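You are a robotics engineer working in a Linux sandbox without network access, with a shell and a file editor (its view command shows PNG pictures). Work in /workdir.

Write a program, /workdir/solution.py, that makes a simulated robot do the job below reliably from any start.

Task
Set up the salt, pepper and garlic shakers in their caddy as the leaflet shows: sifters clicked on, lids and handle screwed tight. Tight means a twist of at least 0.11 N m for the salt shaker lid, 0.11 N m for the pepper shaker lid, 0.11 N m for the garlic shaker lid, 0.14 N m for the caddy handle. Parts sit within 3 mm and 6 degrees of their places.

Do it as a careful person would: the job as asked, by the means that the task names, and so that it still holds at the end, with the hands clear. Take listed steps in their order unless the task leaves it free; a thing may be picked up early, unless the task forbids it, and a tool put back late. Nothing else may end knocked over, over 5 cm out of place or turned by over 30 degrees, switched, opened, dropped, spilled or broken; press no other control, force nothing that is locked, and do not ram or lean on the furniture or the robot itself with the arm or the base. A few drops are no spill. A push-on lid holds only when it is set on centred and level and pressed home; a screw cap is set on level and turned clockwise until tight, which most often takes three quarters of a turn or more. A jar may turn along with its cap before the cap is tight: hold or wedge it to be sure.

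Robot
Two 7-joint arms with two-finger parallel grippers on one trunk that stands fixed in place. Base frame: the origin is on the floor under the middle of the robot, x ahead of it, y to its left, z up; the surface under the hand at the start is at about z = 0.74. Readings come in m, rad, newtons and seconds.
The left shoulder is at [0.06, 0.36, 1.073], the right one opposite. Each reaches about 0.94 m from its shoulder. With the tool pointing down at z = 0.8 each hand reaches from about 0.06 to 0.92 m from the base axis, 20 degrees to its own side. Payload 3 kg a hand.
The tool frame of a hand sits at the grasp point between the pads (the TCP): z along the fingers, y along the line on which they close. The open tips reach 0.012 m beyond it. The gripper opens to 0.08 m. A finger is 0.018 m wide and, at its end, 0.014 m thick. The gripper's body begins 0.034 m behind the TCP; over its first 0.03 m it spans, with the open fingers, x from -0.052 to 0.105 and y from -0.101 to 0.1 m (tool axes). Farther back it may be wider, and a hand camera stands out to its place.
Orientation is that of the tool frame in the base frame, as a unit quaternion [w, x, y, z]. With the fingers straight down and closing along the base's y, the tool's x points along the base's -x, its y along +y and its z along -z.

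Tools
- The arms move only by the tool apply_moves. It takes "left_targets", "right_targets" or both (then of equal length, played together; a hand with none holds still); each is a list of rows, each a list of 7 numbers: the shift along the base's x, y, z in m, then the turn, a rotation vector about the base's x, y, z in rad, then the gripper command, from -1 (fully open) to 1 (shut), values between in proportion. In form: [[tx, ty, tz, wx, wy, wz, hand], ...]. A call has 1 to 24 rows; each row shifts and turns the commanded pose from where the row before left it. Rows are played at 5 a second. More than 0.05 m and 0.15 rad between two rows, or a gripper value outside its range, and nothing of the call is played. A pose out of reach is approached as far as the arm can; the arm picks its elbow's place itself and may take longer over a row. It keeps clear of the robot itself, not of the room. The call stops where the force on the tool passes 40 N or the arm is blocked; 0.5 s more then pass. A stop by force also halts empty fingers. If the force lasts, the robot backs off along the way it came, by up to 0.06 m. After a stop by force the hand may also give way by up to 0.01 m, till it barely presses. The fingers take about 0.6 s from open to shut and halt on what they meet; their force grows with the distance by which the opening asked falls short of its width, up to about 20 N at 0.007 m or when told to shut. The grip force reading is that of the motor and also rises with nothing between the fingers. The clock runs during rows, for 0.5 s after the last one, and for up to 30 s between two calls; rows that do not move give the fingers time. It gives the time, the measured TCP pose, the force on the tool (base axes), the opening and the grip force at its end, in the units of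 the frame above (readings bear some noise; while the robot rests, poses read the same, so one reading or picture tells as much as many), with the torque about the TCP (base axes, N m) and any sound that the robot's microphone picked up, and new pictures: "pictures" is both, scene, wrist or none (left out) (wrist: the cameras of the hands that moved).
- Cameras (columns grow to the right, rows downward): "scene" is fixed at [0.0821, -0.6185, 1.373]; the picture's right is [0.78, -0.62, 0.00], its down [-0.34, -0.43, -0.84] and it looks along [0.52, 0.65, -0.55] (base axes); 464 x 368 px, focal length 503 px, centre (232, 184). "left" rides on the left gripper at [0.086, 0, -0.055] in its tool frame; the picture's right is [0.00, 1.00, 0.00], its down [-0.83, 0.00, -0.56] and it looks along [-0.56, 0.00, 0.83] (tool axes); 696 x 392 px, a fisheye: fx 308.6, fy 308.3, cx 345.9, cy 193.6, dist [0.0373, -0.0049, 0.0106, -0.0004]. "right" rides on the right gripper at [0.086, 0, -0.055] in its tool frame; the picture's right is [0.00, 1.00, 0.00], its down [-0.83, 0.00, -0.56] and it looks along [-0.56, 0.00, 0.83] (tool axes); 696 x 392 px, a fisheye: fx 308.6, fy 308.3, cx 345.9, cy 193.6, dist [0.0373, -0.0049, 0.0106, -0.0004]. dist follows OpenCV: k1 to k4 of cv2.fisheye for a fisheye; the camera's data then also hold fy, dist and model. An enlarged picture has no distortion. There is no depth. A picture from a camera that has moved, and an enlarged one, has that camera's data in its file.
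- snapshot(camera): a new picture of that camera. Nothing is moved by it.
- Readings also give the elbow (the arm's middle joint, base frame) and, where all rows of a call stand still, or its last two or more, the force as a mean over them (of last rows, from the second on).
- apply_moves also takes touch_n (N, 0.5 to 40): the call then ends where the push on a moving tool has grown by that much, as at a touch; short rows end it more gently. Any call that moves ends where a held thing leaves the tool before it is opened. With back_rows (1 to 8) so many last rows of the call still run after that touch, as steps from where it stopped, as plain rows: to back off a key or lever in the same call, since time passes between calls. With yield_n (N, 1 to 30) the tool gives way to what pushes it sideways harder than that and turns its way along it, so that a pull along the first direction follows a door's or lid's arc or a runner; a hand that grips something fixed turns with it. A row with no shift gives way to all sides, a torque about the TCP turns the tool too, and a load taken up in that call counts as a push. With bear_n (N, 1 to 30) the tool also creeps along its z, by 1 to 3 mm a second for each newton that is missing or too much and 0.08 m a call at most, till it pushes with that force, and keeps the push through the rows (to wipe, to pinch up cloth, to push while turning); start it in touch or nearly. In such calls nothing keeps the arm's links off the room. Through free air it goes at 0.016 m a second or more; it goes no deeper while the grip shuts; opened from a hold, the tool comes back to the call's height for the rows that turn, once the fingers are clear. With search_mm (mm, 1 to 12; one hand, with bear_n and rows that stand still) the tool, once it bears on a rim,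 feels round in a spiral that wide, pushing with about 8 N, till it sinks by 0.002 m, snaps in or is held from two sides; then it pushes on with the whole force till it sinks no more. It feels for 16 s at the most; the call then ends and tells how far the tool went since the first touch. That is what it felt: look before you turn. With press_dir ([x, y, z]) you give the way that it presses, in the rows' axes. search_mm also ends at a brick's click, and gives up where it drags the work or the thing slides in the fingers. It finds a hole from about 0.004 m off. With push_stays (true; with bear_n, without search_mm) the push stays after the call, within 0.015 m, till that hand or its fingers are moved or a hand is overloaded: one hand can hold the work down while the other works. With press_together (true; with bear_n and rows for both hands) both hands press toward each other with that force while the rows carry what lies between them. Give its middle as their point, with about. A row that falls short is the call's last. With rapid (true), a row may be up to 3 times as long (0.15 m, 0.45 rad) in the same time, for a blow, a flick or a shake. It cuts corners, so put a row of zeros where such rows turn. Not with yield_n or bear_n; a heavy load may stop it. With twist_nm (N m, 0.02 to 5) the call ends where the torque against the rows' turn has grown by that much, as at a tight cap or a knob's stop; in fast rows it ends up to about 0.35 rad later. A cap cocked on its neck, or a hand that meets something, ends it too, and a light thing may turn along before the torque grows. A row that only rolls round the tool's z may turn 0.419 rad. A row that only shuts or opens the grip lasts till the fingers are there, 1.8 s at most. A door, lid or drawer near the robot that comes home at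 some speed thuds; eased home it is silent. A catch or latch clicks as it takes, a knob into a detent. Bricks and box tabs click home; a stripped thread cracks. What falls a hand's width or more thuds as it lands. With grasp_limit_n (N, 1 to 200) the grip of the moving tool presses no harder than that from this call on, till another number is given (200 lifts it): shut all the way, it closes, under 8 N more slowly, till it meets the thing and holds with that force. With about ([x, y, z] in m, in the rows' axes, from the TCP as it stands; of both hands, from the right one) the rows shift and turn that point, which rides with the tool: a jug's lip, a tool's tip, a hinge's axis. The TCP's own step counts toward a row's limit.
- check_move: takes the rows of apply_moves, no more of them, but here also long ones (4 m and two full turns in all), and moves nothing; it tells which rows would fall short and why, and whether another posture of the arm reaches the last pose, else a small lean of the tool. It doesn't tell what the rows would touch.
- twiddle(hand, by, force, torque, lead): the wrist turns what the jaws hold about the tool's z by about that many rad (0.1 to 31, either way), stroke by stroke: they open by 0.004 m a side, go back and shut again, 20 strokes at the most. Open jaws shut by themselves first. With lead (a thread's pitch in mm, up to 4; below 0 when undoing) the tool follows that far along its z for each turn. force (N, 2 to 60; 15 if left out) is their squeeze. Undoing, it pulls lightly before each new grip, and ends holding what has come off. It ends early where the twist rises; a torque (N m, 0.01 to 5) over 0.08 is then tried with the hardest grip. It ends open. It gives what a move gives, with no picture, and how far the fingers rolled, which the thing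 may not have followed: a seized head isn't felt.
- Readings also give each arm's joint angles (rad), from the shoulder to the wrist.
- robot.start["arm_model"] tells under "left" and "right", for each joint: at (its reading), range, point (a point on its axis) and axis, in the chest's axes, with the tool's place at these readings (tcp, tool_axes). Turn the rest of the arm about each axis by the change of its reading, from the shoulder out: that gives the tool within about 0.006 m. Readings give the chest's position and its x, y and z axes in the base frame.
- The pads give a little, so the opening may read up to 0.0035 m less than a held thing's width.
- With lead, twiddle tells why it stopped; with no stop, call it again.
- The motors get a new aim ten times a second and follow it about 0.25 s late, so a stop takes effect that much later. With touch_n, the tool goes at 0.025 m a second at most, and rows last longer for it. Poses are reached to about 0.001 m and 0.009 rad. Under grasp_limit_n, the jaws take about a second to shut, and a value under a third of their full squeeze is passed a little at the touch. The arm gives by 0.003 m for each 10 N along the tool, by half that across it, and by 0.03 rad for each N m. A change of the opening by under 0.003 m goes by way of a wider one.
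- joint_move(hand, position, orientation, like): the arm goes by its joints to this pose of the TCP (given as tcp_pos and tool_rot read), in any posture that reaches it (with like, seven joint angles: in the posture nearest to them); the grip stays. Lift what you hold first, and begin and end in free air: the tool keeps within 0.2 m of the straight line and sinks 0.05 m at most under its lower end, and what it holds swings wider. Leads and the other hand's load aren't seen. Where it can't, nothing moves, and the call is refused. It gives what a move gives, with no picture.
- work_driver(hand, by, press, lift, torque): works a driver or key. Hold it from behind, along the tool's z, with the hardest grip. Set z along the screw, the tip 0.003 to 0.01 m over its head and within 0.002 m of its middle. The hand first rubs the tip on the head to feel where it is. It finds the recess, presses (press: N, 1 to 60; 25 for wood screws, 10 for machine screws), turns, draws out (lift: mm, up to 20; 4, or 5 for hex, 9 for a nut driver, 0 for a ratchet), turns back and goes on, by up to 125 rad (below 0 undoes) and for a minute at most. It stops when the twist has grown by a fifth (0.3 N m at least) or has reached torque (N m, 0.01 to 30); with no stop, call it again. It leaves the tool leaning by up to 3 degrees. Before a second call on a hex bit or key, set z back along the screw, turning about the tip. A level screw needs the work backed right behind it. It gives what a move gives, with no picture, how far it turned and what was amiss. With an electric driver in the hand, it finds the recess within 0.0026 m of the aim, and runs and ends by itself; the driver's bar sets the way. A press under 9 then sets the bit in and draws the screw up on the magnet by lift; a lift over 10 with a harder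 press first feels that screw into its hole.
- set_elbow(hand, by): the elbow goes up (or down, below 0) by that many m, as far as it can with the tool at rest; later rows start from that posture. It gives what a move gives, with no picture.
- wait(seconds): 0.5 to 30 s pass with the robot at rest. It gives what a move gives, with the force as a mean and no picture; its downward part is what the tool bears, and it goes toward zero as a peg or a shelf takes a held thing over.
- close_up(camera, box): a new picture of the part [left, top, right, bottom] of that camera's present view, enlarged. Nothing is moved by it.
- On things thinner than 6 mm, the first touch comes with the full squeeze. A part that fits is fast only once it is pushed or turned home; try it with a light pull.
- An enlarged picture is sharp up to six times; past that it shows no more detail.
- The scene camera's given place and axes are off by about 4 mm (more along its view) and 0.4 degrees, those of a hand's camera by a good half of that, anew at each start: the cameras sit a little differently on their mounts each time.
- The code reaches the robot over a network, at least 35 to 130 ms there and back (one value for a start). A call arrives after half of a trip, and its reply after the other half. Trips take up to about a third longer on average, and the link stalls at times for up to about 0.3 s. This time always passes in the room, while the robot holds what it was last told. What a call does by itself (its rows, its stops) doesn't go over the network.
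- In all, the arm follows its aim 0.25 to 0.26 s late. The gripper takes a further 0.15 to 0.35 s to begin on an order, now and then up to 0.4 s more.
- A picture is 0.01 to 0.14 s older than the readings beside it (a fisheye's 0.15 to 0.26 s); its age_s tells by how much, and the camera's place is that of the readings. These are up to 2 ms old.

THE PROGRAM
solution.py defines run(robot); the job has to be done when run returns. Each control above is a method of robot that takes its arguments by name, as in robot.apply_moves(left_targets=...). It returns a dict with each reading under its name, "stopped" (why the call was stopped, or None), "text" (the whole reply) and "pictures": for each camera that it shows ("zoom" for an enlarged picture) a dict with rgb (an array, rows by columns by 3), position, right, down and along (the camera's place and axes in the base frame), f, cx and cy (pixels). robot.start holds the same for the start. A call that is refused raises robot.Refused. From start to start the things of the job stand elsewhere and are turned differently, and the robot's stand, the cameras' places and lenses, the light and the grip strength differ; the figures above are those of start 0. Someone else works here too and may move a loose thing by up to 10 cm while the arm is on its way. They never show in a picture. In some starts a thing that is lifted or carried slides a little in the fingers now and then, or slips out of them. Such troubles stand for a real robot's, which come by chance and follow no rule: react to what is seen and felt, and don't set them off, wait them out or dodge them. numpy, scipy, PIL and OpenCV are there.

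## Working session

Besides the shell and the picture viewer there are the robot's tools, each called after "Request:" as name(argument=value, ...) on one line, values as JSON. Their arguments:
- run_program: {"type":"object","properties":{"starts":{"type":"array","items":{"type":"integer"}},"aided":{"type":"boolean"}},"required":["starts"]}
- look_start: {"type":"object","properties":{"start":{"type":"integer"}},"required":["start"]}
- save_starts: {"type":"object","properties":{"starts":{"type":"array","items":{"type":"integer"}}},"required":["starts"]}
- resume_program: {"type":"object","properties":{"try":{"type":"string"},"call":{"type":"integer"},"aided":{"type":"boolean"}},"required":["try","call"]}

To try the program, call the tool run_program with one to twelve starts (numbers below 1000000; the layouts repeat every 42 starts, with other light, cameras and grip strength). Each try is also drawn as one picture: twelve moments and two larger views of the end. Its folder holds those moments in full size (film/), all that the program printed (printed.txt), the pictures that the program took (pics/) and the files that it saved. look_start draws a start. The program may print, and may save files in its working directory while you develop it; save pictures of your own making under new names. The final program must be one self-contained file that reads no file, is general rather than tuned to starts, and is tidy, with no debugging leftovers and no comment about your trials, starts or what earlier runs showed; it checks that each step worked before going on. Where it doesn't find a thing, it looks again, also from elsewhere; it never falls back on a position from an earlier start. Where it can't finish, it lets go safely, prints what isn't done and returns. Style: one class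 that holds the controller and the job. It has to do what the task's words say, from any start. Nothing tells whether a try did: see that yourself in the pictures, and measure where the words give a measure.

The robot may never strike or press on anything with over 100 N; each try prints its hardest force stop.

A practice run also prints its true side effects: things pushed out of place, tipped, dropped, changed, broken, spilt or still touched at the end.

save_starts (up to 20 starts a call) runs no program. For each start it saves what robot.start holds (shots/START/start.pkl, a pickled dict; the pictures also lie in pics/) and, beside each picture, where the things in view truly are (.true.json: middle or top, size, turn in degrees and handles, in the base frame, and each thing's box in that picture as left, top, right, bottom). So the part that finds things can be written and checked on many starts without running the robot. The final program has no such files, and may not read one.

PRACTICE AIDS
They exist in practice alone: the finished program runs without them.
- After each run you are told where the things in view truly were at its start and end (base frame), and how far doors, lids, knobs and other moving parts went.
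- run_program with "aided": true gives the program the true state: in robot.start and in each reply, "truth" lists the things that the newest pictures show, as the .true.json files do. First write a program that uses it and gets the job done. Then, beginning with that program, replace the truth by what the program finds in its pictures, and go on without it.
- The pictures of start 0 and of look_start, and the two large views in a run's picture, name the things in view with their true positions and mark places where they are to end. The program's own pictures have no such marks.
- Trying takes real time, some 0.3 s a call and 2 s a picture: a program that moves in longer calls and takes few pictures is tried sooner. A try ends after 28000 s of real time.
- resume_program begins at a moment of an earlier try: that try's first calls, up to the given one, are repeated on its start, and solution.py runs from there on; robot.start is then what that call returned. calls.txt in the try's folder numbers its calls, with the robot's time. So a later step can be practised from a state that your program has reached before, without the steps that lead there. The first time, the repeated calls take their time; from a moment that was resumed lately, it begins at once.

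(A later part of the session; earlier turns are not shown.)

```bash
cd /workdir && cat src/p3_survey.py src/p4_arm.py
```

```text
# ---------------------------------------------------------------- the table from above

CELL = 0.0025
CORNER = np.array([0.15, -0.7])
GRID = CORNER + CELL * np.stack(np.meshgrid(np.arange(400), np.arange(560), indexing='ij'), -1)


def cells(points):
    return np.clip(np.round((points[..., :2] - CORNER) / CELL).astype(int), 0, np.array(GRID.shape[:2]) - 1)


def from_above(views, images, z, stride=1):
    """Each view's image laid onto the plane at height z, and how far each cell of it can be trusted."""
    grid = GRID[::stride, ::stride]
    points = np.dstack([grid, np.full(grid.shape[:2], z)])
    layers, weights = [], []
    for view, image in zip(views, images):
        layers.append(sample(image, project(view, points)))
        weights.append(shows(view, points) * unit(view.eye - points)[..., 2] ** 3)
    return np.array(layers), np.array(weights, 'f4')


def blend(layers, weights):
    return (layers * weights).sum(0) / (weights.sum(0) + 0.02)


def along_lines(image, lines, angle, cell=CELL):
    """For each cell, the image's mean over line segments (mm) turned by angle and moved there."""
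    points = np.vstack([np.linspace(a, b, int(np.linalg.norm(np.subtract(a, b))) + 1) for a, b in lines])
    steps = np.round(points @ turn(UP * angle)[:2, :2].T * MM / cell).astype(int)
    half = np.abs(steps).max(0)
    kernel = np.zeros(2 * half + 1, 'f4')
    np.add.at(kernel, tuple((steps + half).T), 1 / len(steps))
    return cv2.filter2D(image.astype('f4'), -1, kernel, borderType=cv2.BORDER_CONSTANT)


def strongest(scores, angles, level=TABLE):
    """The best of a stack of score maps, one for each angle, and the pose that it stands for."""
    k, i, j = np.unravel_index(np.argmax(scores), np.shape(scores))
    return scores[k][i, j], frame(turn(UP * angles[k]), [*GRID[i, j], level])


def find_leaflet(views):
    """The leaflet's blocks, from the line on which its white sheet meets the table and from its sides."""
    white = []
    for view in views:
        a, b, light = chroma(view.rgb)
        white.append(((np.hypot(a, b) < 0.15) & (light > np.median(light) - 0.5)).astype('f4'))
    paper = blend(*from_above(views, white, TABLE))
    angles = np.radians(np.arange(-30, 31, 1.5))
    sheet = [((x, -205), (x, 205)) for x in (4, 10)]
    around = [((x, -205), (x, 205)) for x in (-4, -10)] + [((4, y), (12, y)) for y in range(-260, 261) if abs(y) > 230]
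    score, pose = strongest([along_lines(paper, sheet, a) - along_lines(paper, around, a) for a in angles], angles)
    if score < 0.3:
        return []
    face = place(pose, np.array([[(z / 2, y, z) for y in range(-280, 281)] for z in range(10, 120, 5)]) * MM)
    across = blend(np.array([sample(image, project(view, face)) for view, image in zip(views, white)]),
                   np.array([shows(view, face) for view in views])).mean(0)
    margins = np.r_[[-1] * 10, [1] * 10, [0] * 401, [1] * 10, [-1] * 10]
    pose = moved(pose, pose[:3, 1] * (np.correlate(across, margins).argmax() - 60) * MM)
    wedge = [(x, y, z) for x, z in ((-2, 0), (133, 266), (200, 266), (200, 0)) for y in (-211, 211)]
    return [place(pose, np.array(wedge) * MM)]


def find_boards(views):
    """The blocks of the two boards and of the rails at their far ends."""
    layers, weights = from_above(views, [chroma(view.rgb)[2] for view in views], TABLE + BOARD)
    slopes = np.array([np.gradient(layer) for layer in layers])
    angles = np.radians(np.arange(-24, 25, 1.5))
    sharp = []
    for angle in angles:
        turned_slopes = np.einsum('ab,vahw->bvhw', turn(UP * angle)[:2, :2].astype('f4'), slopes)
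        ridge = np.abs(turned_slopes) - np.abs(turned_slopes[::-1])
        sharp.append([blend(np.clip(part / 0.05, 0, 1), weights) for part in ridge])
    slabs, rails, free = [], [], 1
    for half in (100, 65):
        scores = [free * (along_lines(across, [((x, -half), (x, half)) for x in (-135, 135)], angle) * half
                          + along_lines(along, [((-135, y), (135, y)) for y in (-half, half)], angle) * 135)
                  for angle, (across, along) in zip(angles, sharp)]
        score, pose = strongest(scores, angles)
        if score > 0.3 * (135 + half):
            slabs.append(place(pose, box((-135, 135), (-half, half), (0, 9))))
            rails.append(place(pose, box((122, 136), (-half, half), (0, 39))))
            if half == 100:
                rails.append(place(pose, drum(4, 0, 19) + [0.075, -0.072, 0]))
            free = np.linalg.norm(GRID - pose[:2, 3], axis=2) > 0.2
    return slabs, rails


def cloth_heights(views):
    """How high the towel and the shirt may reach over each cell, carved from their silhouettes."""
    masks = []
    for view in views:
        a, b, _ = chroma(view.rgb)
        cloth = ((a < -0.15) & (np.abs(b) < 0.16)) | ((a > 0.31) & (b < -0.42))
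        cloth = cv2.morphologyEx(cv2.medianBlur(cloth.astype('u1'), 3), cv2.MORPH_CLOSE, np.ones((7, 7)))
        masks.append(cloth.astype('f4'))
    heights, solid = 0, True
    for z in np.arange(0.005, 0.11, 0.01):
        solid = solid & (blend(*from_above(views, masks, TABLE + z, 2)) > (0.5 if z < 0.01 else 0.8))
        if z < 0.01:
            _, labels, stats, _ = cv2.connectedComponentsWithStats(solid.astype('u1'))
            solid &= stats[labels, cv2.CC_STAT_AREA] * (2 * CELL) ** 2 > 0.002
        heights = heights + 0.01 * solid
    return TABLE + np.kron(heights, np.ones((2, 2)))


# ---------------------------------------------------------------- finding parts

LEANING, LYING = 0.45 * ring(5), np.pi / 2 * ring(8)


def patches(view, colour):
    """The middles and the long axes' ends of the patches of a colour, in pixels."""
    mask = (tints(view.rgb)[..., colour] > 0.3) & view.mask
    contours, _ = cv2.findContours(mask.astype('u1'), cv2.RETR_EXTERNAL, cv2.CHAIN_APPROX_NONE)
    return [cv2.convexHull(contour)[:, 0].astype(float) for contour in contours if cv2.contourArea(contour) > 20]


def footprint(view, hull, z):
    """The middle, long direction, length and width of a patch that lies at height z."""
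    centre, size, degrees = cv2.minAreaRect((on_level(view, hull, z)[:, :2] / MM).astype('f4'))
    angle = np.radians(degrees + 90 * (size[1] > size[0]))
    return np.array([*centre, z / MM]) * MM, angle, max(size) * MM, min(size) * MM


def through(pose, point, target):
    """The pose, shifted so that its own point comes to lie at target."""
    return moved(pose, target - place(pose, point))


def colour_seeds(view, kind, colour, level):
    """Rough poses of a part that rests at about this level, one or more for each patch of its colour."""
    seeds = []
    if kind == 'caddy':
        for spice in SPICES:
            tag = np.array([POCKET[spice][0] / MM, *np.add(TAG.low, TAG.high) / 2]) * MM
            for hull in patches(view, COLOUR[spice]):
                centre, angle, length, _ = footprint(view, hull, TABLE + tag[2])
                if 0.045 < length < 0.08:
                    seeds += [through(frame(turn(UP * (angle + flip))), tag, centre) for flip in (0, np.pi)]
        return seeds
    for hull in patches(view, colour):
        if kind == 'jar':
            band = np.array([0, -LABEL.plane, (LABEL.band + LABEL.top) / 2]) * MM
            for pitch in np.radians([0, -22, 18, -90]):
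                lying = resting(kind, frame(turn([pitch, 0, 0])), level)
                centre, angle, length, width = footprint(view, hull, place(lying, band)[2])
                for flip in (0, np.pi):
                    pose = through(frame(turn(UP * (angle + flip))) @ lying, band, centre)
                    if 0.022 < length < 0.06 and width < 0.03 and local(pose, view.eye)[1] < -0.03:
                        seeds.append(pose)
        else:
            centre, _, length, width = footprint(view, hull, level + HEIGHT[kind] * 0.6)
            if 0.025 < length < 0.085 and width > 0.014:
                seeds.append(through(np.eye(4), UP * HEIGHT[kind] * 0.6, centre))
    return seeds


def handle_colours(view):
    """How much each pixel looks like the handle's dark wood beside the table's, and like its ferrule."""
    a, b, light = chroma(view.rgb)
    size = 2 * int(view.focal[0] / 10) + 1
    around = cv2.medianBlur(np.clip(light * 45, 0, 255).astype('u1'), size) / 45
    warm = np.interp(a, [0.08, 0.16, 0.6, 0.7], [0, 1, 1, 0]) * np.interp(-b, [0, 0.1], [0, 1])
    brown = warm * np.clip((around - light) / 0.6 + (a + b + 0.06) / 0.25, 0, 1)
    brass = np.interp(-b, [0.42, 0.65], [0, 1]) * np.interp(a, [0, 0.1, 0.3, 0.4], [0, 1, 1, 0])
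    return brown.astype('f4'), brass.astype('f4')


def peaks(scores, count):
    """The layer and the place of each of the highest peaks in a stack of coarse maps."""
    for _ in range(count):
        k, i, j = np.unravel_index(scores.argmax(), scores.shape)
        if scores[k, i, j] > 0.03:
            yield k, np.array([*GRID[2 * i, 2 * j], TABLE + 0.002])
        scores[:, max(i - 5, 0):i + 6, max(j - 5, 0):j + 6] = 0


def handle_seeds(views, vacant):
    """Rough poses of the handle, from brown columns, brown bars and brass spots where the table is vacant."""
    brown, brass = zip(*map(handle_colours, views))
    free = vacant(np.insert(GRID[::2, ::2], 2, TABLE + 0.012, axis=2))

    def ridges(images, z):
        level = blend(*from_above(views, images, TABLE + z, 2))
        return free * (cv2.blur(level, (3, 3)) - cv2.blur(level, (11, 11)))

    def lying(angle, height, spot):
        return through(frame(turn(UP * angle) @ turn([0, np.pi / 2, 0])), UP * height, spot + UP * 0.013)

    levels = [ridges(brown, z) for z in np.arange(0.018, 0.12, 0.02)]
    angles = np.arange(12) * np.pi / 12
    bars = np.array([along_lines(levels[0], [((-50, 0), (50, 0))], angle, 2 * CELL) for angle in angles])
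    seeds = [frame(position=spot) for _, spot in peaks(np.mean(levels, 0)[None], 6)]
    for k, spot in peaks(bars, 3):
        seeds += [lying(angles[k] + flip, height, spot) for flip in (0, np.pi) for height in (0.048, 0.06, 0.072)]
    for _, spot in peaks(ridges(brass, 0.016)[None], 2):
        seeds += [frame(position=spot), *(lying(2 * angle, 0.009, spot) for angle in angles)]
    return seeds


def upside_down(kind, pose):
    """The pose turned over, so that the part's outline stays much as it was."""
    pivot = (LABEL.band + LABEL.top) / 2 * MM if kind == 'jar' else HEIGHT[kind] / 2
    return turned(pose, pose[:3, 0] * np.pi, place(pose, UP * pivot))


def greyness(views, pose):
    """The share of a jar's faces, below their coloured bands, that shows as paper or salt or pepper."""
    face = box(np.linspace(-16, 16, 7), [-LABEL.plane], np.linspace(10, 52, 12))
    grey = [0]
    for view in views:
        for quarter in facing_quarters(local(pose, view.eye), 0.4):
            points = place(pose, face @ quarter.T)
            a, b, _ = chroma(sample(view.rgb, project(view, points)[None])[0])
            grey += list(np.hypot(a, b)[shows(view, points)] < 0.13)
    return np.mean(grey)


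def plausible(kind, pose):
    """1 if a part could rest like this on the table or on a board, and down to 0.6 if it could not."""
    lowest = TABLE + pose[2, 3] - resting(kind, pose)[2, 3]
    hover = max(TABLE - lowest, lowest - TABLE - BOARD)
    slant = abs(wrap(4 * tilt(pose))) / 4 * (kind in ('jar', 'handle'))
    return min(np.interp(hover, [0.004, 0.015], [1, 0.6]), np.interp(slant, [0.42, 0.52], [1, 0.6]))


def alike(kind, a, b):
    axis = 0 if kind == 'caddy' else 2
    return np.linalg.norm(middle(kind, a) - middle(kind, b)) < 0.004 and a[:3, axis] @ b[:3, axis] > 0.99


def best_fit(views, part, seeds, reaches, others):
    """The fits of a part from each of the seeds, as pairs of a score and a pose, the best first."""
    found, tried = [], []
    spread = LEVEL if part.kind == 'caddy' else LOOSE
    for seed in seeds:
        if any(alike(part.kind, seed, pose) for pose in tried):
            continue
        pose, support = fit(views, part.kind, part.colour, seed, reaches, others, spread)
        if part.kind == 'jar' and abs(pose[2, 2]) < 0.6 and support > 0.2:
            pose = max(pose, upside_down('jar', pose), key=lambda option: greyness(views, option))
        tried += [seed, pose]
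        found.append((support * plausible(part.kind, pose), pose))
    return sorted(found, key=lambda entry: -entry[0])


def variants(kind, pose, tips):
    """The pose and, for a sifter or a lid, the upright one and that tipped by each of tips."""
    if kind not in BORE:
        return [pose]
    level = through(np.eye(4), UP * HEIGHT[kind] / 2, middle(kind, pose))
    return [pose, level] + [turned(level, tip, middle(kind, pose)) for tip in tips]


def right_way_up(view, part, pose):
    """The pose of a sifter or a lid, turned over if a close view shows its hollow at the other end."""
    facing = unit(local(pose, view.eye) - UP * HEIGHT[part.kind] / 2)[2]
    if part.kind not in BORE or abs(facing) < 0.45:
        return pose
    hollow, closed = (pose, upside_down(part.kind, pose))[::1 if facing < 0 else -1]
    hollow = fit([view], part.kind, part.colour, hollow, CLOSE_REACHES[1:])[0]
    rings = np.array([ring(48) * (BORE[part.kind] + offset) * MM for offset in (0.9, -3)])
    rim, inside = chroma(sample(view.rgb, project(view, place(hollow, rings))))[2]
    return hollow if np.median(rim - inside) > 0.18 else closed


def search(views, parts, known, others):
    """Finds parts in wide views, away from the known blocks. Returns triples of score, part and pose."""
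    def vacant(points):
        on_table = (np.abs(points[..., :2] - [0.65, 0]) < [0.4, 0.66]).all(-1)
        return on_table & (gaps(taken, points).min(-1) > 0.002)

    taken, options, found = solids(known), [], []
    for part in parts:
        if part.kind == 'handle':
            seeds = handle_seeds(views, vacant)
        else:
            levels = TABLE + np.array([0.003, 0.04, 0.085] if part.dropped else [0.003])
            seeds = [seed for view, level in product(views, levels)
                     for seed in colour_seeds(view, part.kind, part.colour, level)]
        reaches = (8, 6, 4, 3, 2, 1.5)
        fits = best_fit(views, part, [seed for seed in seeds if vacant(middle(part.kind, seed))], reaches, others)
        again = [option for _, pose in fits[:6] for option in variants(part.kind, pose, LEANING)]
        fits += best_fit(views, part, again, reaches[2:], others)
        options += [(score, part, pose) for score, pose in fits if score > 0.25]
    for score, part, pose in sorted(options, key=lambda option: -option[0] - (option[1].kind == 'caddy')):
        if all(part is not other for _, other, _ in found) and vacant(middle(part.kind, pose)):
            found.append((score, part, pose))
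            known = known + [place(pose, block) for block in blocks(part.kind)]
            taken = solids(known)
    return found


# ---------------------------------------------------------------- the arms

DOWN = np.diag([-1.0, 1.0, -1.0])
ARM = (0.326, 0.393)    # the upper arm and the forearm
REACH = 0.717           # from the shoulder to the wrist
TWIST = 2.72            # of the last joint, to either side


def tool(position, yaw=0.0, lean=0.0):
    """A tool pose. At yaw 0 the camera is on the robot's side; a positive lean lifts it."""
    return frame(turn(UP * yaw) @ DOWN @ turn([0, lean, 0]), position)


def leaning(pose):
    return np.pi - tilt(pose)


def backed(pose, distance):
    return moved(pose, -distance * pose[:3, 2])


def raised(pose, z):
    return moved(pose, UP * max(z - pose[2, 3], 0))


def shoulder(hand):
    return np.array([0.06, 0.36 * SIDE[hand], 1.073])


def wrist(hand, pose):
    """The wrist's centre, which sits off the tool's axis on the side of the shoulder."""
    on_axis = place(pose, -0.207 * UP)
    toward = shoulder(hand) - on_axis
    return on_axis + 0.088 * unit(toward - pose[:3, 2] * (toward @ pose[:3, 2]))


def stretch(hand, pose):
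    return np.linalg.norm(wrist(hand, pose) - shoulder(hand))


def twist(hand, pose):
    """About how far the last joint is turned from the middle of its range."""
    x, y, _ = local(pose, shoulder(hand))
    return wrap(np.arctan2(y, x) + SIDE[hand] * np.pi / 4)


def overbend(hand, pose):
    """The sine of the angle by which the tool points out past the forearm's line; the wrist allows little."""
    span, (upper, lower) = stretch(hand, pose), ARM
    outward = (wrist(hand, pose) - shoulder(hand)) / span
    drop = np.arccos(np.clip((span ** 2 + lower ** 2 - upper ** 2) / (2 * span * lower), -1, 1))
    return pose[:3, 2] @ (outward * np.sin(drop) + unit(UP - outward * outward[2]) * np.cos(drop))


def posture(hand, pose):
    """A tool pose as its position, its lean, and its yaw as the last joint's range allows it."""
    lean = swing(-UP, pose[:3, 2])
    upright = turn(-lean) @ pose[:3, :3] @ DOWN
    x, y, _ = pose[:3, 3] - shoulder(hand)
    expected = np.arctan2(y, x) - SIDE[hand] * np.pi / 4 + twist(hand, pose)
    return np.r_[pose[:3, 3], lean, expected + wrap(np.arctan2(upright[1, 0], upright[0, 0]) - expected)]


def path(hand, start, goal, step):
    """Poses a row apart, from start to goal, that stay within the arm's reach and twist."""
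    a, b = posture(hand, start), posture(hand, goal)
    count = int(np.ceil(max(np.linalg.norm((b - a)[:3]) / step, np.linalg.norm((b - a)[3:]) / 0.13, 1e-6)))
    poses = []
    for p in np.linspace(a, b, count + 1)[1:]:
        pose = frame(turn(p[3:6]) @ turn(UP * p[6]) @ DOWN, p[:3])
        excess = max(stretch(hand, pose) - REACH - 0.001, 0)
        poses.append(moved(pose, excess * unit((shoulder(hand) - p[:3]) * [1, 1, 0])))
    return poses


def skin(block, spacing):
    """Points on the faces of a block with eight corners."""
    corners = block.reshape(2, 2, 2, 3)
    sizes = [np.linalg.norm(block[k] - block[0]) for k in (4, 2, 1)]
    steps = np.array(list(product(*(np.linspace(0, 1, int(size / spacing) + 2) for size in sizes))))
    steps = steps[(steps % 1 == 0).any(1)]
    return np.einsum('na,nb,nc,abcd->nd', *np.stack([1 - steps.T, steps.T], -1), corners)


@cache
def hand_points(opening):
    """Points on the hand, those on the pads first."""
    spacings = (8, 8, 12, 12, 17, 15, 15, 20, 40)
    return np.vstack([skin(block, spacing * MM) for block, spacing in zip(gripper_blocks(opening), spacings)])


@cache
def hand_solids(opening):
    return solids(gripper_blocks(opening))


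PAD_POINTS = 2 * len(skin(gripper_blocks(0)[0], 8 * MM))
FOREARM = MM * np.vstack([ring(12)[:7, [0, 2, 1]] * [60, 0, -60] + [x, y, 0]
                          for x, y in [*product([0], range(-55, 126, 36)), (50, 110), (100, 100)]])


def forearm_points(hand, pose):
    """Points under the wrist and the forearm, which bulges toward the other arm."""
    centre = wrist(hand, pose)
    back = unit(shoulder(hand) - centre)
    left = unit(np.cross(pose[:3, 2], back))
    return centre + FOREARM @ [back, -SIDE[hand] * left, np.cross(left, back)]


def grasps(kind, lean):
    """The tool's poses in a part's frame for a grasp at this lean to the part's axis, each with a cost."""
    at = lambda height, back=0: backed(tool(UP * height * MM, 0, lean), back * MM)
    along = np.cos(lean)
    if kind == 'jar':
        if along > 0.8:
            return [(at(65), 0), (at(73), 3)]
        rolled = [(frame(turn(UP * roll)) @ at(height, 25 * abs(roll)), 30 * abs(roll))
                  for roll in (-0.16, -0.08, 0.08, 0.16) for height in (65, 28)]
        return [(at(65), 0), (at(46), 0), (at(28), 0.3), *rolled]
    if kind == 'handle':
        return [(at(108.5), 0)] if along > 0.85 else [(at(107, 4), 0.5 * (along < 0.5)), (at(62, 2), 6 * (along > 0.5))]
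    if abs(along) < 0.4:
        return [(at(HEIGHT[kind] / MM / 2), 0)]
    tips = 12.5 * abs(along) + 9 * abs(np.sin(lean))
    clearances = {'sifter': [(2, 0), (4, 2.5)], 'lid': [(5, 0), (14, 1.5), (17.5, 4)]}[kind]
    centred = [(at(tips + gap if along > 0 else HEIGHT[kind] / MM - tips - gap), cost) for gap, cost in clearances]
    short = [(moved(pose, [np.sign(lean) * 5 * MM, 0, 0]), cost + 2) for pose, cost in centred if along < 0.96]
    return centred + short
```

```bash
cd /workdir && sed -n 1,440p src/p5_job.py
```

```text
# ---------------------------------------------------------------- the job

OPEN, SHUT = 0.08, 0.0
CRUISE = TABLE + 0.155      # the hand and its load cross the table above this height
WIDTH = {'jar': 0.046, 'sifter': 0.035, 'lid': 0.043, 'handle': 0.030}
OVERLAP = {'jar': 0.0285, 'sifter': 0.0085, 'lid': 0.018, 'handle': 0.010}   # of a part with its seat
THREAD = {'lid': SimpleNamespace(lead=3.0, travel=0.0044, torque=0.2, squeeze=17),
          'handle': SimpleNamespace(lead=1.25, travel=0.0035, torque=0.24, squeeze=27)}
STROKE = 1.0                # how far a leaning hand turns a thread with one grip
# Where the left hand looks over the table from, as x, y, z, yaw and lean; the right hand mirrors it.
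LOOKOUTS = [[(0.42, 0.32, 1.05, 0, 0.2), (0.62, 0.35, 1.04, -1.1, 0.15), (0.62, 0.19, 1.03, 0.5, 0.3)],
            [(0.70, 0.22, 1.0, 0, -0.1), (0.45, 0.19, 1.0, 1.2, 0.1), (0.32, 0.19, 1.05, -0.5, -0.2)]]
PARKED = (0.36, 0.42, 1.05, 0, 0)
READY = (0.6, 0.22, 1.05, 0, 0)
# The hands' poses, with crossed fingers, when one passes a part to the other.
MEETING = np.array([0.56, -0.03, 1.05])
FACING = {'left': turned(tool(MEETING), [-np.pi / 2, 0, 0], MEETING), 'right': tool(MEETING, -np.pi / 2, np.pi / 2)}
WALLS = [box((0, 2000), (590 * side, 2000 * side), (0, 2000)) for side in SIDE.values()]
first = itemgetter(0)


def own_side(hand, x, y, z, yaw, lean):
    return tool((x, y * SIDE[hand], z), yaw * SIDE[hand], lean)


def differ(a, b):
    """The distance and the angle between two poses."""
    return np.linalg.norm(a[:3, 3] - b[:3, 3]), np.linalg.norm(turn_vector(a[:3, :3].T @ b[:3, :3]))


def within(a, b, distance, angle):
    return np.less(differ(a, b), (distance, angle)).all()


def spins(kind, pose):
    """The poses that look the same as this one."""
    count = 4 if kind == 'jar' else 36
    return [pose @ frame(turn(UP * k * 2 * np.pi / count)) for k in range(count)]


def grasps_round(kind, lean):
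    """The first of a part's grasps at this lean, from each side."""
    return [spin @ grasps(kind, lean)[0][0] for spin in spins(kind, np.eye(4))]


def spun_like(kind, pose, other):
    """Of the poses that look the same as this one, the nearest to another."""
    if kind in PROFILE:
        return frame(turn(swing(other[:3, 2], pose[:3, 2])) @ other[:3, :3], pose[:3, 3])
    return min(spins(kind, pose), key=lambda option: differ(option, other)[1])


def squared(kind, pose):
    """The pose of a round part, spun until its y is level."""
    if kind not in PROFILE or abs(pose[2, 2]) > 0.9999:
        return pose
    return pose @ frame(turn(UP * np.arctan2(pose[2, 1], pose[2, 0])))


def levelled(pose, about):
    return turned(pose, swing(pose[:3, 2], UP), about)


def flattened(kind, pose):
    """The nearest pose in which a part stands on an end or lies on a side."""
    pose = squared(kind, pose)
    axis = pose[:3, np.argmax(np.abs(pose[2, :3]))]
    return turned(pose, swing(axis, UP * np.sign(axis[2])), middle(kind, pose))


class Job:
    """The controller and the job. A step that goes wrong raises RuntimeError and is tried anew."""

    def __init__(self, robot):
        self.robot = robot
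        self.start = self.readings = robot.start
        self.grip = dict.fromkeys(SIDE, OPEN)
        self.cameras = {}
        self.slabs, self.rails, self.leaflet, self.cloth = [], [], [], None
        self.held = self.active = None
        self.snapped = False
        self.shunned = []
        self.caddy = self.part('caddy', 'caddy')
        jars = [self.part(f'{spice} shaker', 'jar', COLOUR[spice], self.caddy, POCKET[spice]) for spice in SPICES]
        sifters = [self.part(f'{spice} sifter', 'sifter', jar.colour, jar, UP * 0.0835)
                   for spice, jar in zip(SPICES, jars)]
        lids = [self.part(f'{spice} shaker lid', 'lid', jar.colour, jar, UP * 0.0762)
                for spice, jar in zip(SPICES, jars)]
        handle = self.part('caddy handle', 'handle', DARK, self.caddy, STUD + UP * THREAD['handle'].travel)
        self.stages = [jars, sifters, lids, [handle]]
        self.parts = [self.caddy, *jars, *sifters, *lids, handle]

    @staticmethod
    def part(name, kind, colour=DARK, base=None, seat=None):
        return SimpleNamespace(name=name, kind=kind, colour=colour, base=base, seat=seat,
                               pose=None, lost=True, dropped=False, mounted=False, fast=False, tries=0, searches=0)

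    # ------------------------------------------------------------ moving

    def tcp(self, hand):
        w, *xyz = self.readings[f'{hand}_tool_rot']
        return frame(Rotation.from_quat([*xyz, w]).as_matrix(), self.readings[f'{hand}_tcp_pos'])

    def opening(self, hand):
        return self.readings[f'{hand}_opening']

    def note(self, reply):
        """Takes in a reply's readings and follows what is held."""
        self.readings = reply
        self.snapped |= 'snap' in str(reply.get('heard'))
        if self.held:
            hand, part = self.held.hand, self.held.part
            self.update(part, self.tcp(hand) @ self.held.pose)
            if self.opening(hand) < 0.5 * self.held.width:
                self.held, part.lost, part.dropped = None, True, True
                raise RuntimeError(f'the {part.name} slipped out of the fingers')
        return reply

    def move(self, ways, step=0.04, rest=0, **options):
        """Takes each hand through its list of poses. Returns why the move stopped early, or None."""
        rows = {}
        for hand, way in ways.items():
            poses = [self.tcp(hand)]
            for goal in way:
                poses += path(hand, poses[-1], goal, step)
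            rows[hand] = [[*(b[:3, 3] - a[:3, 3]), *turn_vector(b[:3, :3] @ a[:3, :3].T)]
                          for a, b in zip(poses, poses[1:])]
        count = max(map(len, rows.values())) + rest
        targets = {f'{hand}_targets': [[*map(float, row), 1 - 2 * self.grip[hand] / OPEN]
                                       for row in own + [[0] * 6] * (count - len(own))]
                   for hand, own in rows.items()}
        for begin in range(0, count, 24):
            batch = {name: own[begin:begin + 24] for name, own in targets.items()}
            stopped = self.note(self.robot.apply_moves(**batch, **options))['stopped']
            if stopped:
                return stopped
        return None

    def go(self, hand, *way, **options):
        """A move that has to arrive."""
        stopped = self.move({hand: way}, **options)
        if stopped or not within(self.tcp(hand), way[-1], 0.02, 0.06):
            self.shunned.append((hand, way[-1]))
            raise RuntimeError(f'the {hand} hand did not arrive: {stopped}')

    def set_grip(self, hand, opening, limit=200):
        self.grip[hand] = opening
        self.move({hand: []}, rest=1, grasp_limit_n=limit)

    def cruising(self, hand, *poses):
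        """The height of the TCP at which the hand and its load, turned as in any of poses, clear everything."""
        points = np.vstack(gripper_blocks(OPEN))
        if self.held and self.held.hand == hand:
            points = np.vstack([points, place(self.held.pose, np.vstack(blocks(self.held.part.kind)))])
        return CRUISE - min((points @ pose[2, :3]).min() for pose in poses)

    def way_to(self, hand, goal):
        """Poses that lead up and across to the goal, raised to the cruising height."""
        start = self.tcp(hand)
        z = self.cruising(hand, start, *path(hand, start, goal, 1))
        return [raised(start, z), raised(goal, z), raised(goal, self.cruising(hand, goal))]

    def parked(self, hand):
        return within(self.tcp(hand), own_side(hand, *PARKED), 0.03, 0.3)

    def crooked(self, hand):
        """Whether the upper arm has rolled away from its usual posture, so that the elbow may swing out."""
        return bool(abs(self.readings[f'{hand}_joint angles'][2]) > 0.8)

    def lift_elbow(self, hand):
        if abs(self.readings[f'{hand}_elbow'][1]) > 0.43:
            with suppress(self.robot.Refused):
                self.note(self.robot.set_elbow(hand=hand, by=0.2))

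    def take_up(self, hand, *stations):
        """Takes an empty hand to each of stations, with the arm in its usual posture."""
        if not self.parked(hand):
            self.move({hand: self.way_to(hand, own_side(hand, *READY))})
            self.lift_elbow(hand)
        for station in stations:
            pose = own_side(hand, *station)
            try:
                self.note(self.robot.joint_move(hand=hand, position=pose[:3, 3].tolist(), orientation=[0, 0, 1, 0],
                                                like=self.start[f'{hand}_joint angles']))
            except self.robot.Refused:
                self.move({hand: [pose]})

    def park(self, hand):
        if not self.parked(hand):
            self.take_up(hand, *[READY] * self.crooked(hand), PARKED)

    def come_out(self, hand):
        if self.parked(hand) or self.crooked(hand):
            self.take_up(hand, READY)

    def come_over(self, hand, goal):
        """Brings a hand to rest above a pose, with the other one out of its way."""
        self.park(OTHER[hand])
        if not self.held:
            self.come_out(hand)
        self.active = hand
        self.go(hand, *self.way_to(hand, goal), rest=2)
        self.lift_elbow(hand)

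    # ------------------------------------------------------------ looking

    def view(self, hand, picture):
        tcp, camera = self.tcp(hand), self.cameras[hand]
        fingers = [place(tcp, block) for block in gripper_blocks(self.opening(hand))[:5]]
        return make_view(picture, camera.gains, tcp @ camera.mount, fingers)

    def wide_view(self, hand):
        return self.view(hand, self.robot.snapshot(camera=hand)['pictures'][hand])

    def close_view(self, hand, *parts):
        lens = self.cameras[hand].lens
        lens.pose = self.tcp(hand) @ self.cameras[hand].mount
        pixels = project(lens, np.vstack([block for part in parts for block in self.blocks_of(part)]))
        size = np.array(lens.mask.shape[::-1])
        half = int(np.clip(np.ptp(pixels, axis=0).max() / 2 + 30, 55, size[1] / 2 - 1))
        centre = np.clip((pixels.min(0) + pixels.max(0)) / 2, half, size - half).astype(int)
        reply = self.robot.close_up(camera=hand, box=[*map(int, centre - half), *map(int, centre + half)])
        return self.view(hand, reply['pictures']['zoom'])

    def calibrate(self, hand, pictures):
        """Finds a camera's colour cast from the wood, and its mount from the open fingers' pads."""
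        gains = white_balance(pictures)
        views = [make_view(picture, gains, MOUNT) for picture in pictures]
        seeds = [frame(position=MOUNT[:3, :3] @ shift) for shift in box((-4, 0, 4), (-4, 0, 4), (-6, 0, 6))]
        fits = [fit(views, 'pads', DARK, seed, CLOSE_REACHES, spread=[0.003] * 3 + [0.002] * 3) for seed in seeds]
        pads = max(fits, key=itemgetter(1))[0]
        self.cameras[hand] = SimpleNamespace(gains=gains, mount=np.linalg.inv(pads) @ MOUNT, lens=views[0])

    def survey(self, lookouts):
        """Looks over the table with both hands and finds all loose things."""
        self.grip = dict.fromkeys(SIDE, OPEN)
        for hand in sorted(SIDE, key=self.parked):
            self.come_out(hand)
        shots = []
        for lookout in lookouts:
            self.move({hand: self.way_to(hand, own_side(hand, *lookout)) for hand in SIDE}, rest=3)
            shots += [(hand, self.readings, self.robot.snapshot(camera=hand)['pictures'][hand]) for hand in SIDE]
        for hand in SIDE.keys() - self.cameras.keys():
            self.calibrate(hand, [picture for name, _, picture in shots if name == hand])
        views = []
        for hand, self.readings, picture in shots:
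            views.append(self.view(hand, picture))
        if self.cloth is None:
            self.leaflet = find_leaflet(views)
            self.slabs, self.rails = find_boards(views)
            self.cloth = cloth_heights(views)
        self.find(views, [part for part in self.parts if not part.mounted], 0.3)

    def find(self, views, parts, least):
        """Seeks parts in wide views, and takes what is found with more than the least support."""
        placed = [part for part in self.parts if not part.lost and not any(self.rests_on(part, p) for p in parts)]
        known = [block for part in placed for block in self.blocks_of(part)]
        others = solids(self.leaflet + self.rails + known)
        for support, part, pose in search(views, parts, known + self.leaflet, others):
            if support > least:
                self.update(part, self.settled(part, views, pose, (4, 3, 2, 1.5), others))

    def glance(self, hand):
        """Checks the loose things in a hand's wide view, and follows those that have moved."""
        view = self.wide_view(hand)
        loose = [part for part in self.parts if not part.mounted and not (self.held and self.held.part is part)]
        for part in loose:
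            if not part.lost:
                others = self.hiding(part)
                points = place(part.pose, outline(part.kind, part.colour, view, part.pose)[:, :3])
                if (shows(view, points) & ~hidden(others, view.eye, points)).sum() > 0.7 * len(points):
                    part.lost = fit([view], part.kind, part.colour, part.pose, (4, 3, 2, 1.5), others)[1] < 0.28
        if any(part.lost for part in loose):
            self.find([view], [part for part in loose if part.lost], 0.5)

    def inspect(self, hand, part, views):
        """Measures a loose part in close views. The last one, from where the hand is, has to show it there."""
        others, reaches = self.hiding(part), (8, 6, *CLOSE_REACHES)
        pose = best_fit(views, part, variants(part.kind, part.pose, [*LEANING, *LYING]), reaches, others)[0][1]
        pose = self.settled(part, views, right_way_up(views[-1], part, pose), CLOSE_REACHES, others)
        if fit(views[-1:], part.kind, part.colour, pose, (0.8, 0.5, 0.4), others)[1] < 0.42:
            part.lost = True
            self.shunned.append((hand, backed(self.tcp(hand), -0.07)))
            raise RuntimeError(f'the {part.name} is not where it was')
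        self.update(part, spun_like(part.kind, pose, part.pose))

    def refit(self, part, view):
        """Measures an upright part that should be about where it is believed to be. Tells whether it is."""
        centre, lean = middle(part.kind, part.pose), 0.004 if part.kind == 'jar' else 0.05
        start, spread = levelled(part.pose, centre), (0.004, 0.004, 0.003, lean, lean, 0.1)
        if part is self.caddy or (part.kind == 'jar' and part.fast):
            start, spread = resting(part.kind, start, self.level_under(part, centre)), FLAT
        pose, support = fit([view], part.kind, part.colour, start, CLOSE_REACHES, self.hiding(part), spread)
        if support > 0.38:
            self.update(part, pose)
        return support > 0.38

    def measure(self, hand, *parts):
        """Measures the caddy or parts in it, from where the hand is or else from a step aside."""
        tcp = self.tcp(hand)
        aside = moved(tcp, np.copysign(0.08, -tcp[0, 1]) * tcp[:3, 1])
        for way in ([], [raised(aside, self.cruising(hand, tcp))]):
            if way:
                self.move({hand: way}, rest=2)
            view = self.close_view(hand, *parts)
            missing = [part for part in parts if not self.refit(part, view)]
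            if not missing:
                return
        for part in (self.caddy, *missing):
            part.lost, part.mounted, part.fast = True, False, False
        raise RuntimeError(f'the {missing[0].name} is not where it was')

    def measure_held(self):
        """Measures how the held part sits in the fingers. Tells whether it could be made out."""
        hand, part = self.held.hand, self.held.part
        view, tcp = self.close_view(hand, part), self.tcp(hand)
        taken = tcp @ self.held.taken
        spread = (0.005, 0.002, 0.005, 0.05, 0.2, 0.05)
        seeds = [moved(turned(taken, tcp[:3, 1] * angle, tcp[:3, 3]), -UP * sag)
                 for sag in (0, 0.007, 0.014, 0.021) for angle in (0, -0.25, 0.25, -0.55, 0.55)]
        fits = [fit([view], part.kind, part.colour, seed, (6, *CLOSE_REACHES), spread=spread, axes=tcp[:3, :3])
                for seed in seeds]
        pose, support = max(fits, key=lambda result: result[1] - min(differ(result[0], taken)[1] / 3, 0.07))
        if support > 0.42:
            self.held.pose = np.linalg.inv(tcp) @ pose
            self.update(part, pose)
        return support > 0.42

    # ------------------------------------------------------------ what is where

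    def rests_on(self, part, base):
        return part is base or (part.mounted and self.rests_on(part.base, base))

    def level_under(self, part, point):
        """The height of the table, a board or the caddy's pockets under a point."""
        spot = np.array([*point[:2], TABLE + 0.001])
        if part is not self.caddy and gaps(solids(self.blocks_of(self.caddy)), spot).min() < 0:
            return TABLE + POCKET['salt'][2]
        return TABLE + BOARD * (gaps(solids(self.slabs), spot).min() < 0.002)

    def settled(self, part, views, pose, reaches, others):
        """The pose, or one near it that fits about as well and in which the part rests flat."""
        flat = resting(part.kind, flattened(part.kind, pose), self.level_under(part, middle(part.kind, pose)))
        flat, support = fit(views, part.kind, part.colour, flat, reaches, others, FLAT)
        free = fit(views, part.kind, part.colour, pose, reaches[-1:], others)[1]
        return flat if support > free - 0.04 else pose

    def update(self, base, pose):
        """Gives a part a new pose; what is mounted on it goes along."""
        for part in self.parts:
            if part is not base and self.rests_on(part, base):
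                part.pose = pose @ np.linalg.inv(base.pose) @ part.pose
        base.pose, base.lost = pose, False

    @staticmethod
    def blocks_of(part):
        return [] if part.pose is None else [place(part.pose, block) for block in blocks(part.kind)]

    def around(self, part):
        """The blocks of everything but this part, the boards and the table."""
        return self.leaflet + self.rails + [block for other in self.parts if other is not part
                                            for block in self.blocks_of(other)]

    def hiding(self, part):
        return solids(self.around(part))

    def seat(self, part):
        """The pose of a part that has been set on its base, but not yet screwed."""
        position = place(part.base.pose, part.seat)
        return frame(levelled(part.base.pose, position)[:3, :3], position)

    def misfit(self, part):
        """How far a part is beside its seat, how far above it, and how much it leans."""
        offset = middle(part.kind, part.pose) - middle(part.kind, self.seat(part))
        return np.hypot(*offset[:2]), offset[2], tilt(part.pose)

    def note_seated(self, part):
        """Notes whether a part, as last seen, sits on its base."""
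        beside, above, lean = self.misfit(part)
        part.mounted = beside < 0.004 and -0.02 < above < 0.003 and lean < 0.1
        part.fast = part.mounted and (part.kind == 'jar' or part.kind == 'sifter' and self.snapped)

    # ------------------------------------------------------------ planning

    def room(self, part, near):
        """The solids near a point. Those that the fingers have to come close to count for less."""
        floor = [box((0, 2000), (-1000, 1000), (0, TABLE / MM))] + self.slabs
        if not self.held and np.linalg.norm(near - middle(part.kind, part.pose)) < 0.001:
            floor += self.blocks_of(part)
        things = WALLS + self.leaflet + [block for block in self.around(part)
                                         if np.linalg.norm(block.mean(0)[:2] - near[:2]) < 0.4]
        room = solids(floor + things)
        room.firm = np.arange(len(floor + things)) >= len(floor)
        room.corners = np.vstack(floor + things)
        room.owners = np.cumsum([0] + [len(block) for block in (floor + things)[:-1]])
        return room

    def crowding(self, hand, poses, opening, room):
        """How near a hand's poses bring it to things, and how deep into cloth."""
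        points = np.array([np.vstack([place(pose, hand_points(opening)), forearm_points(hand, pose)])
                           for pose in poses])
        poking = gaps(hand_solids(opening), np.array([local(pose, room.corners) for pose in poses])).min((0, 2))
        gap = np.minimum(gaps(room, points).min((0, 1)), np.minimum.reduceat(poking, room.owners))
        clear, overlap = gap.clip(0), (-gap).clip(0)
        near = 4 * np.exp(-clear / 0.0015) + 5 * room.firm * np.exp(-clear / 0.0045) + 4000 * overlap
        rows, columns = np.moveaxis(cells(points), -1, 0)
        sunk = np.where(self.cloth[rows, columns] > TABLE, self.cloth[rows, columns] - points[..., 2], 0).clip(0)
        return near.sum() + 200 * sunk[:, :PAD_POINTS].max() + 150 * sunk.max()

    def cost(self, hand, poses, opening, room):
        """How bad a hand's poses are: near the arm's limits, crowded, tried in vain, or a long way round."""
        lean, wound = leaning(poses[0]), abs(twist(hand, poses[0]))
        spans = [stretch(hand, pose) for pose in poses]
        if lean > 0.95 or wound > TWIST or max(spans) > REACH or min(spans) < 0.27:
            return np.inf
        vain = sum(name == hand and within(raised(pose, 2), raised(poses[0], 2), 0.06, 0.4)
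                   for name, pose in self.shunned)
        effort = 0.5 * min(differ(self.tcp(hand), poses[0])[1], 0.6) + 0.5 * (hand != self.active)
        apart = np.hypot(*(place(poses[0], [0 * UP, -0.2 * UP])[:, :2] * [1, -SIDE[hand]] - PARKED[:2]).T).min()
        return (self.crowding(hand, poses, opening, room) + 3 * vain ** 2 + effort + 0.02 * wound ** 4 + lean ** 2
                + np.interp(apart, [0.2, 0.3], [20, 0]) + np.interp(overbend(hand, poses[0]), [0.15, 0.33], [0, 6])
                + np.interp(max(spans), [0.27, 0.4, 0.6, 0.69, REACH - 0.004, REACH], [2, 0, 0, 0.4, 1.3, 4]))

    def grasp_cost(self, hand, part, pose, grasp, room):
        """The cost of a grasp (the tool's pose in the part's frame), with that of a blocked view."""
        tcp = pose @ grasp
        cost = self.cost(hand, [backed(tcp, d) for d in (0, 0.025, 0.07)], self.jaws(part), room)
        if np.isfinite(cost):
            eye = place(backed(tcp, 0.07), MOUNT[:3, 3])
            cost += 4 * hidden(room.hiding, eye, place(pose, np.vstack(blocks(part.kind)))).mean()
            cost += 3 * (part.kind == 'jar' and not facing_quarters(local(pose, eye), 0.15))
        return cost

    @staticmethod
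    def jaws(part):
        return WIDTH[part.kind] + 0.009

    def best_release(self, hand, part, grasp, goals):
```

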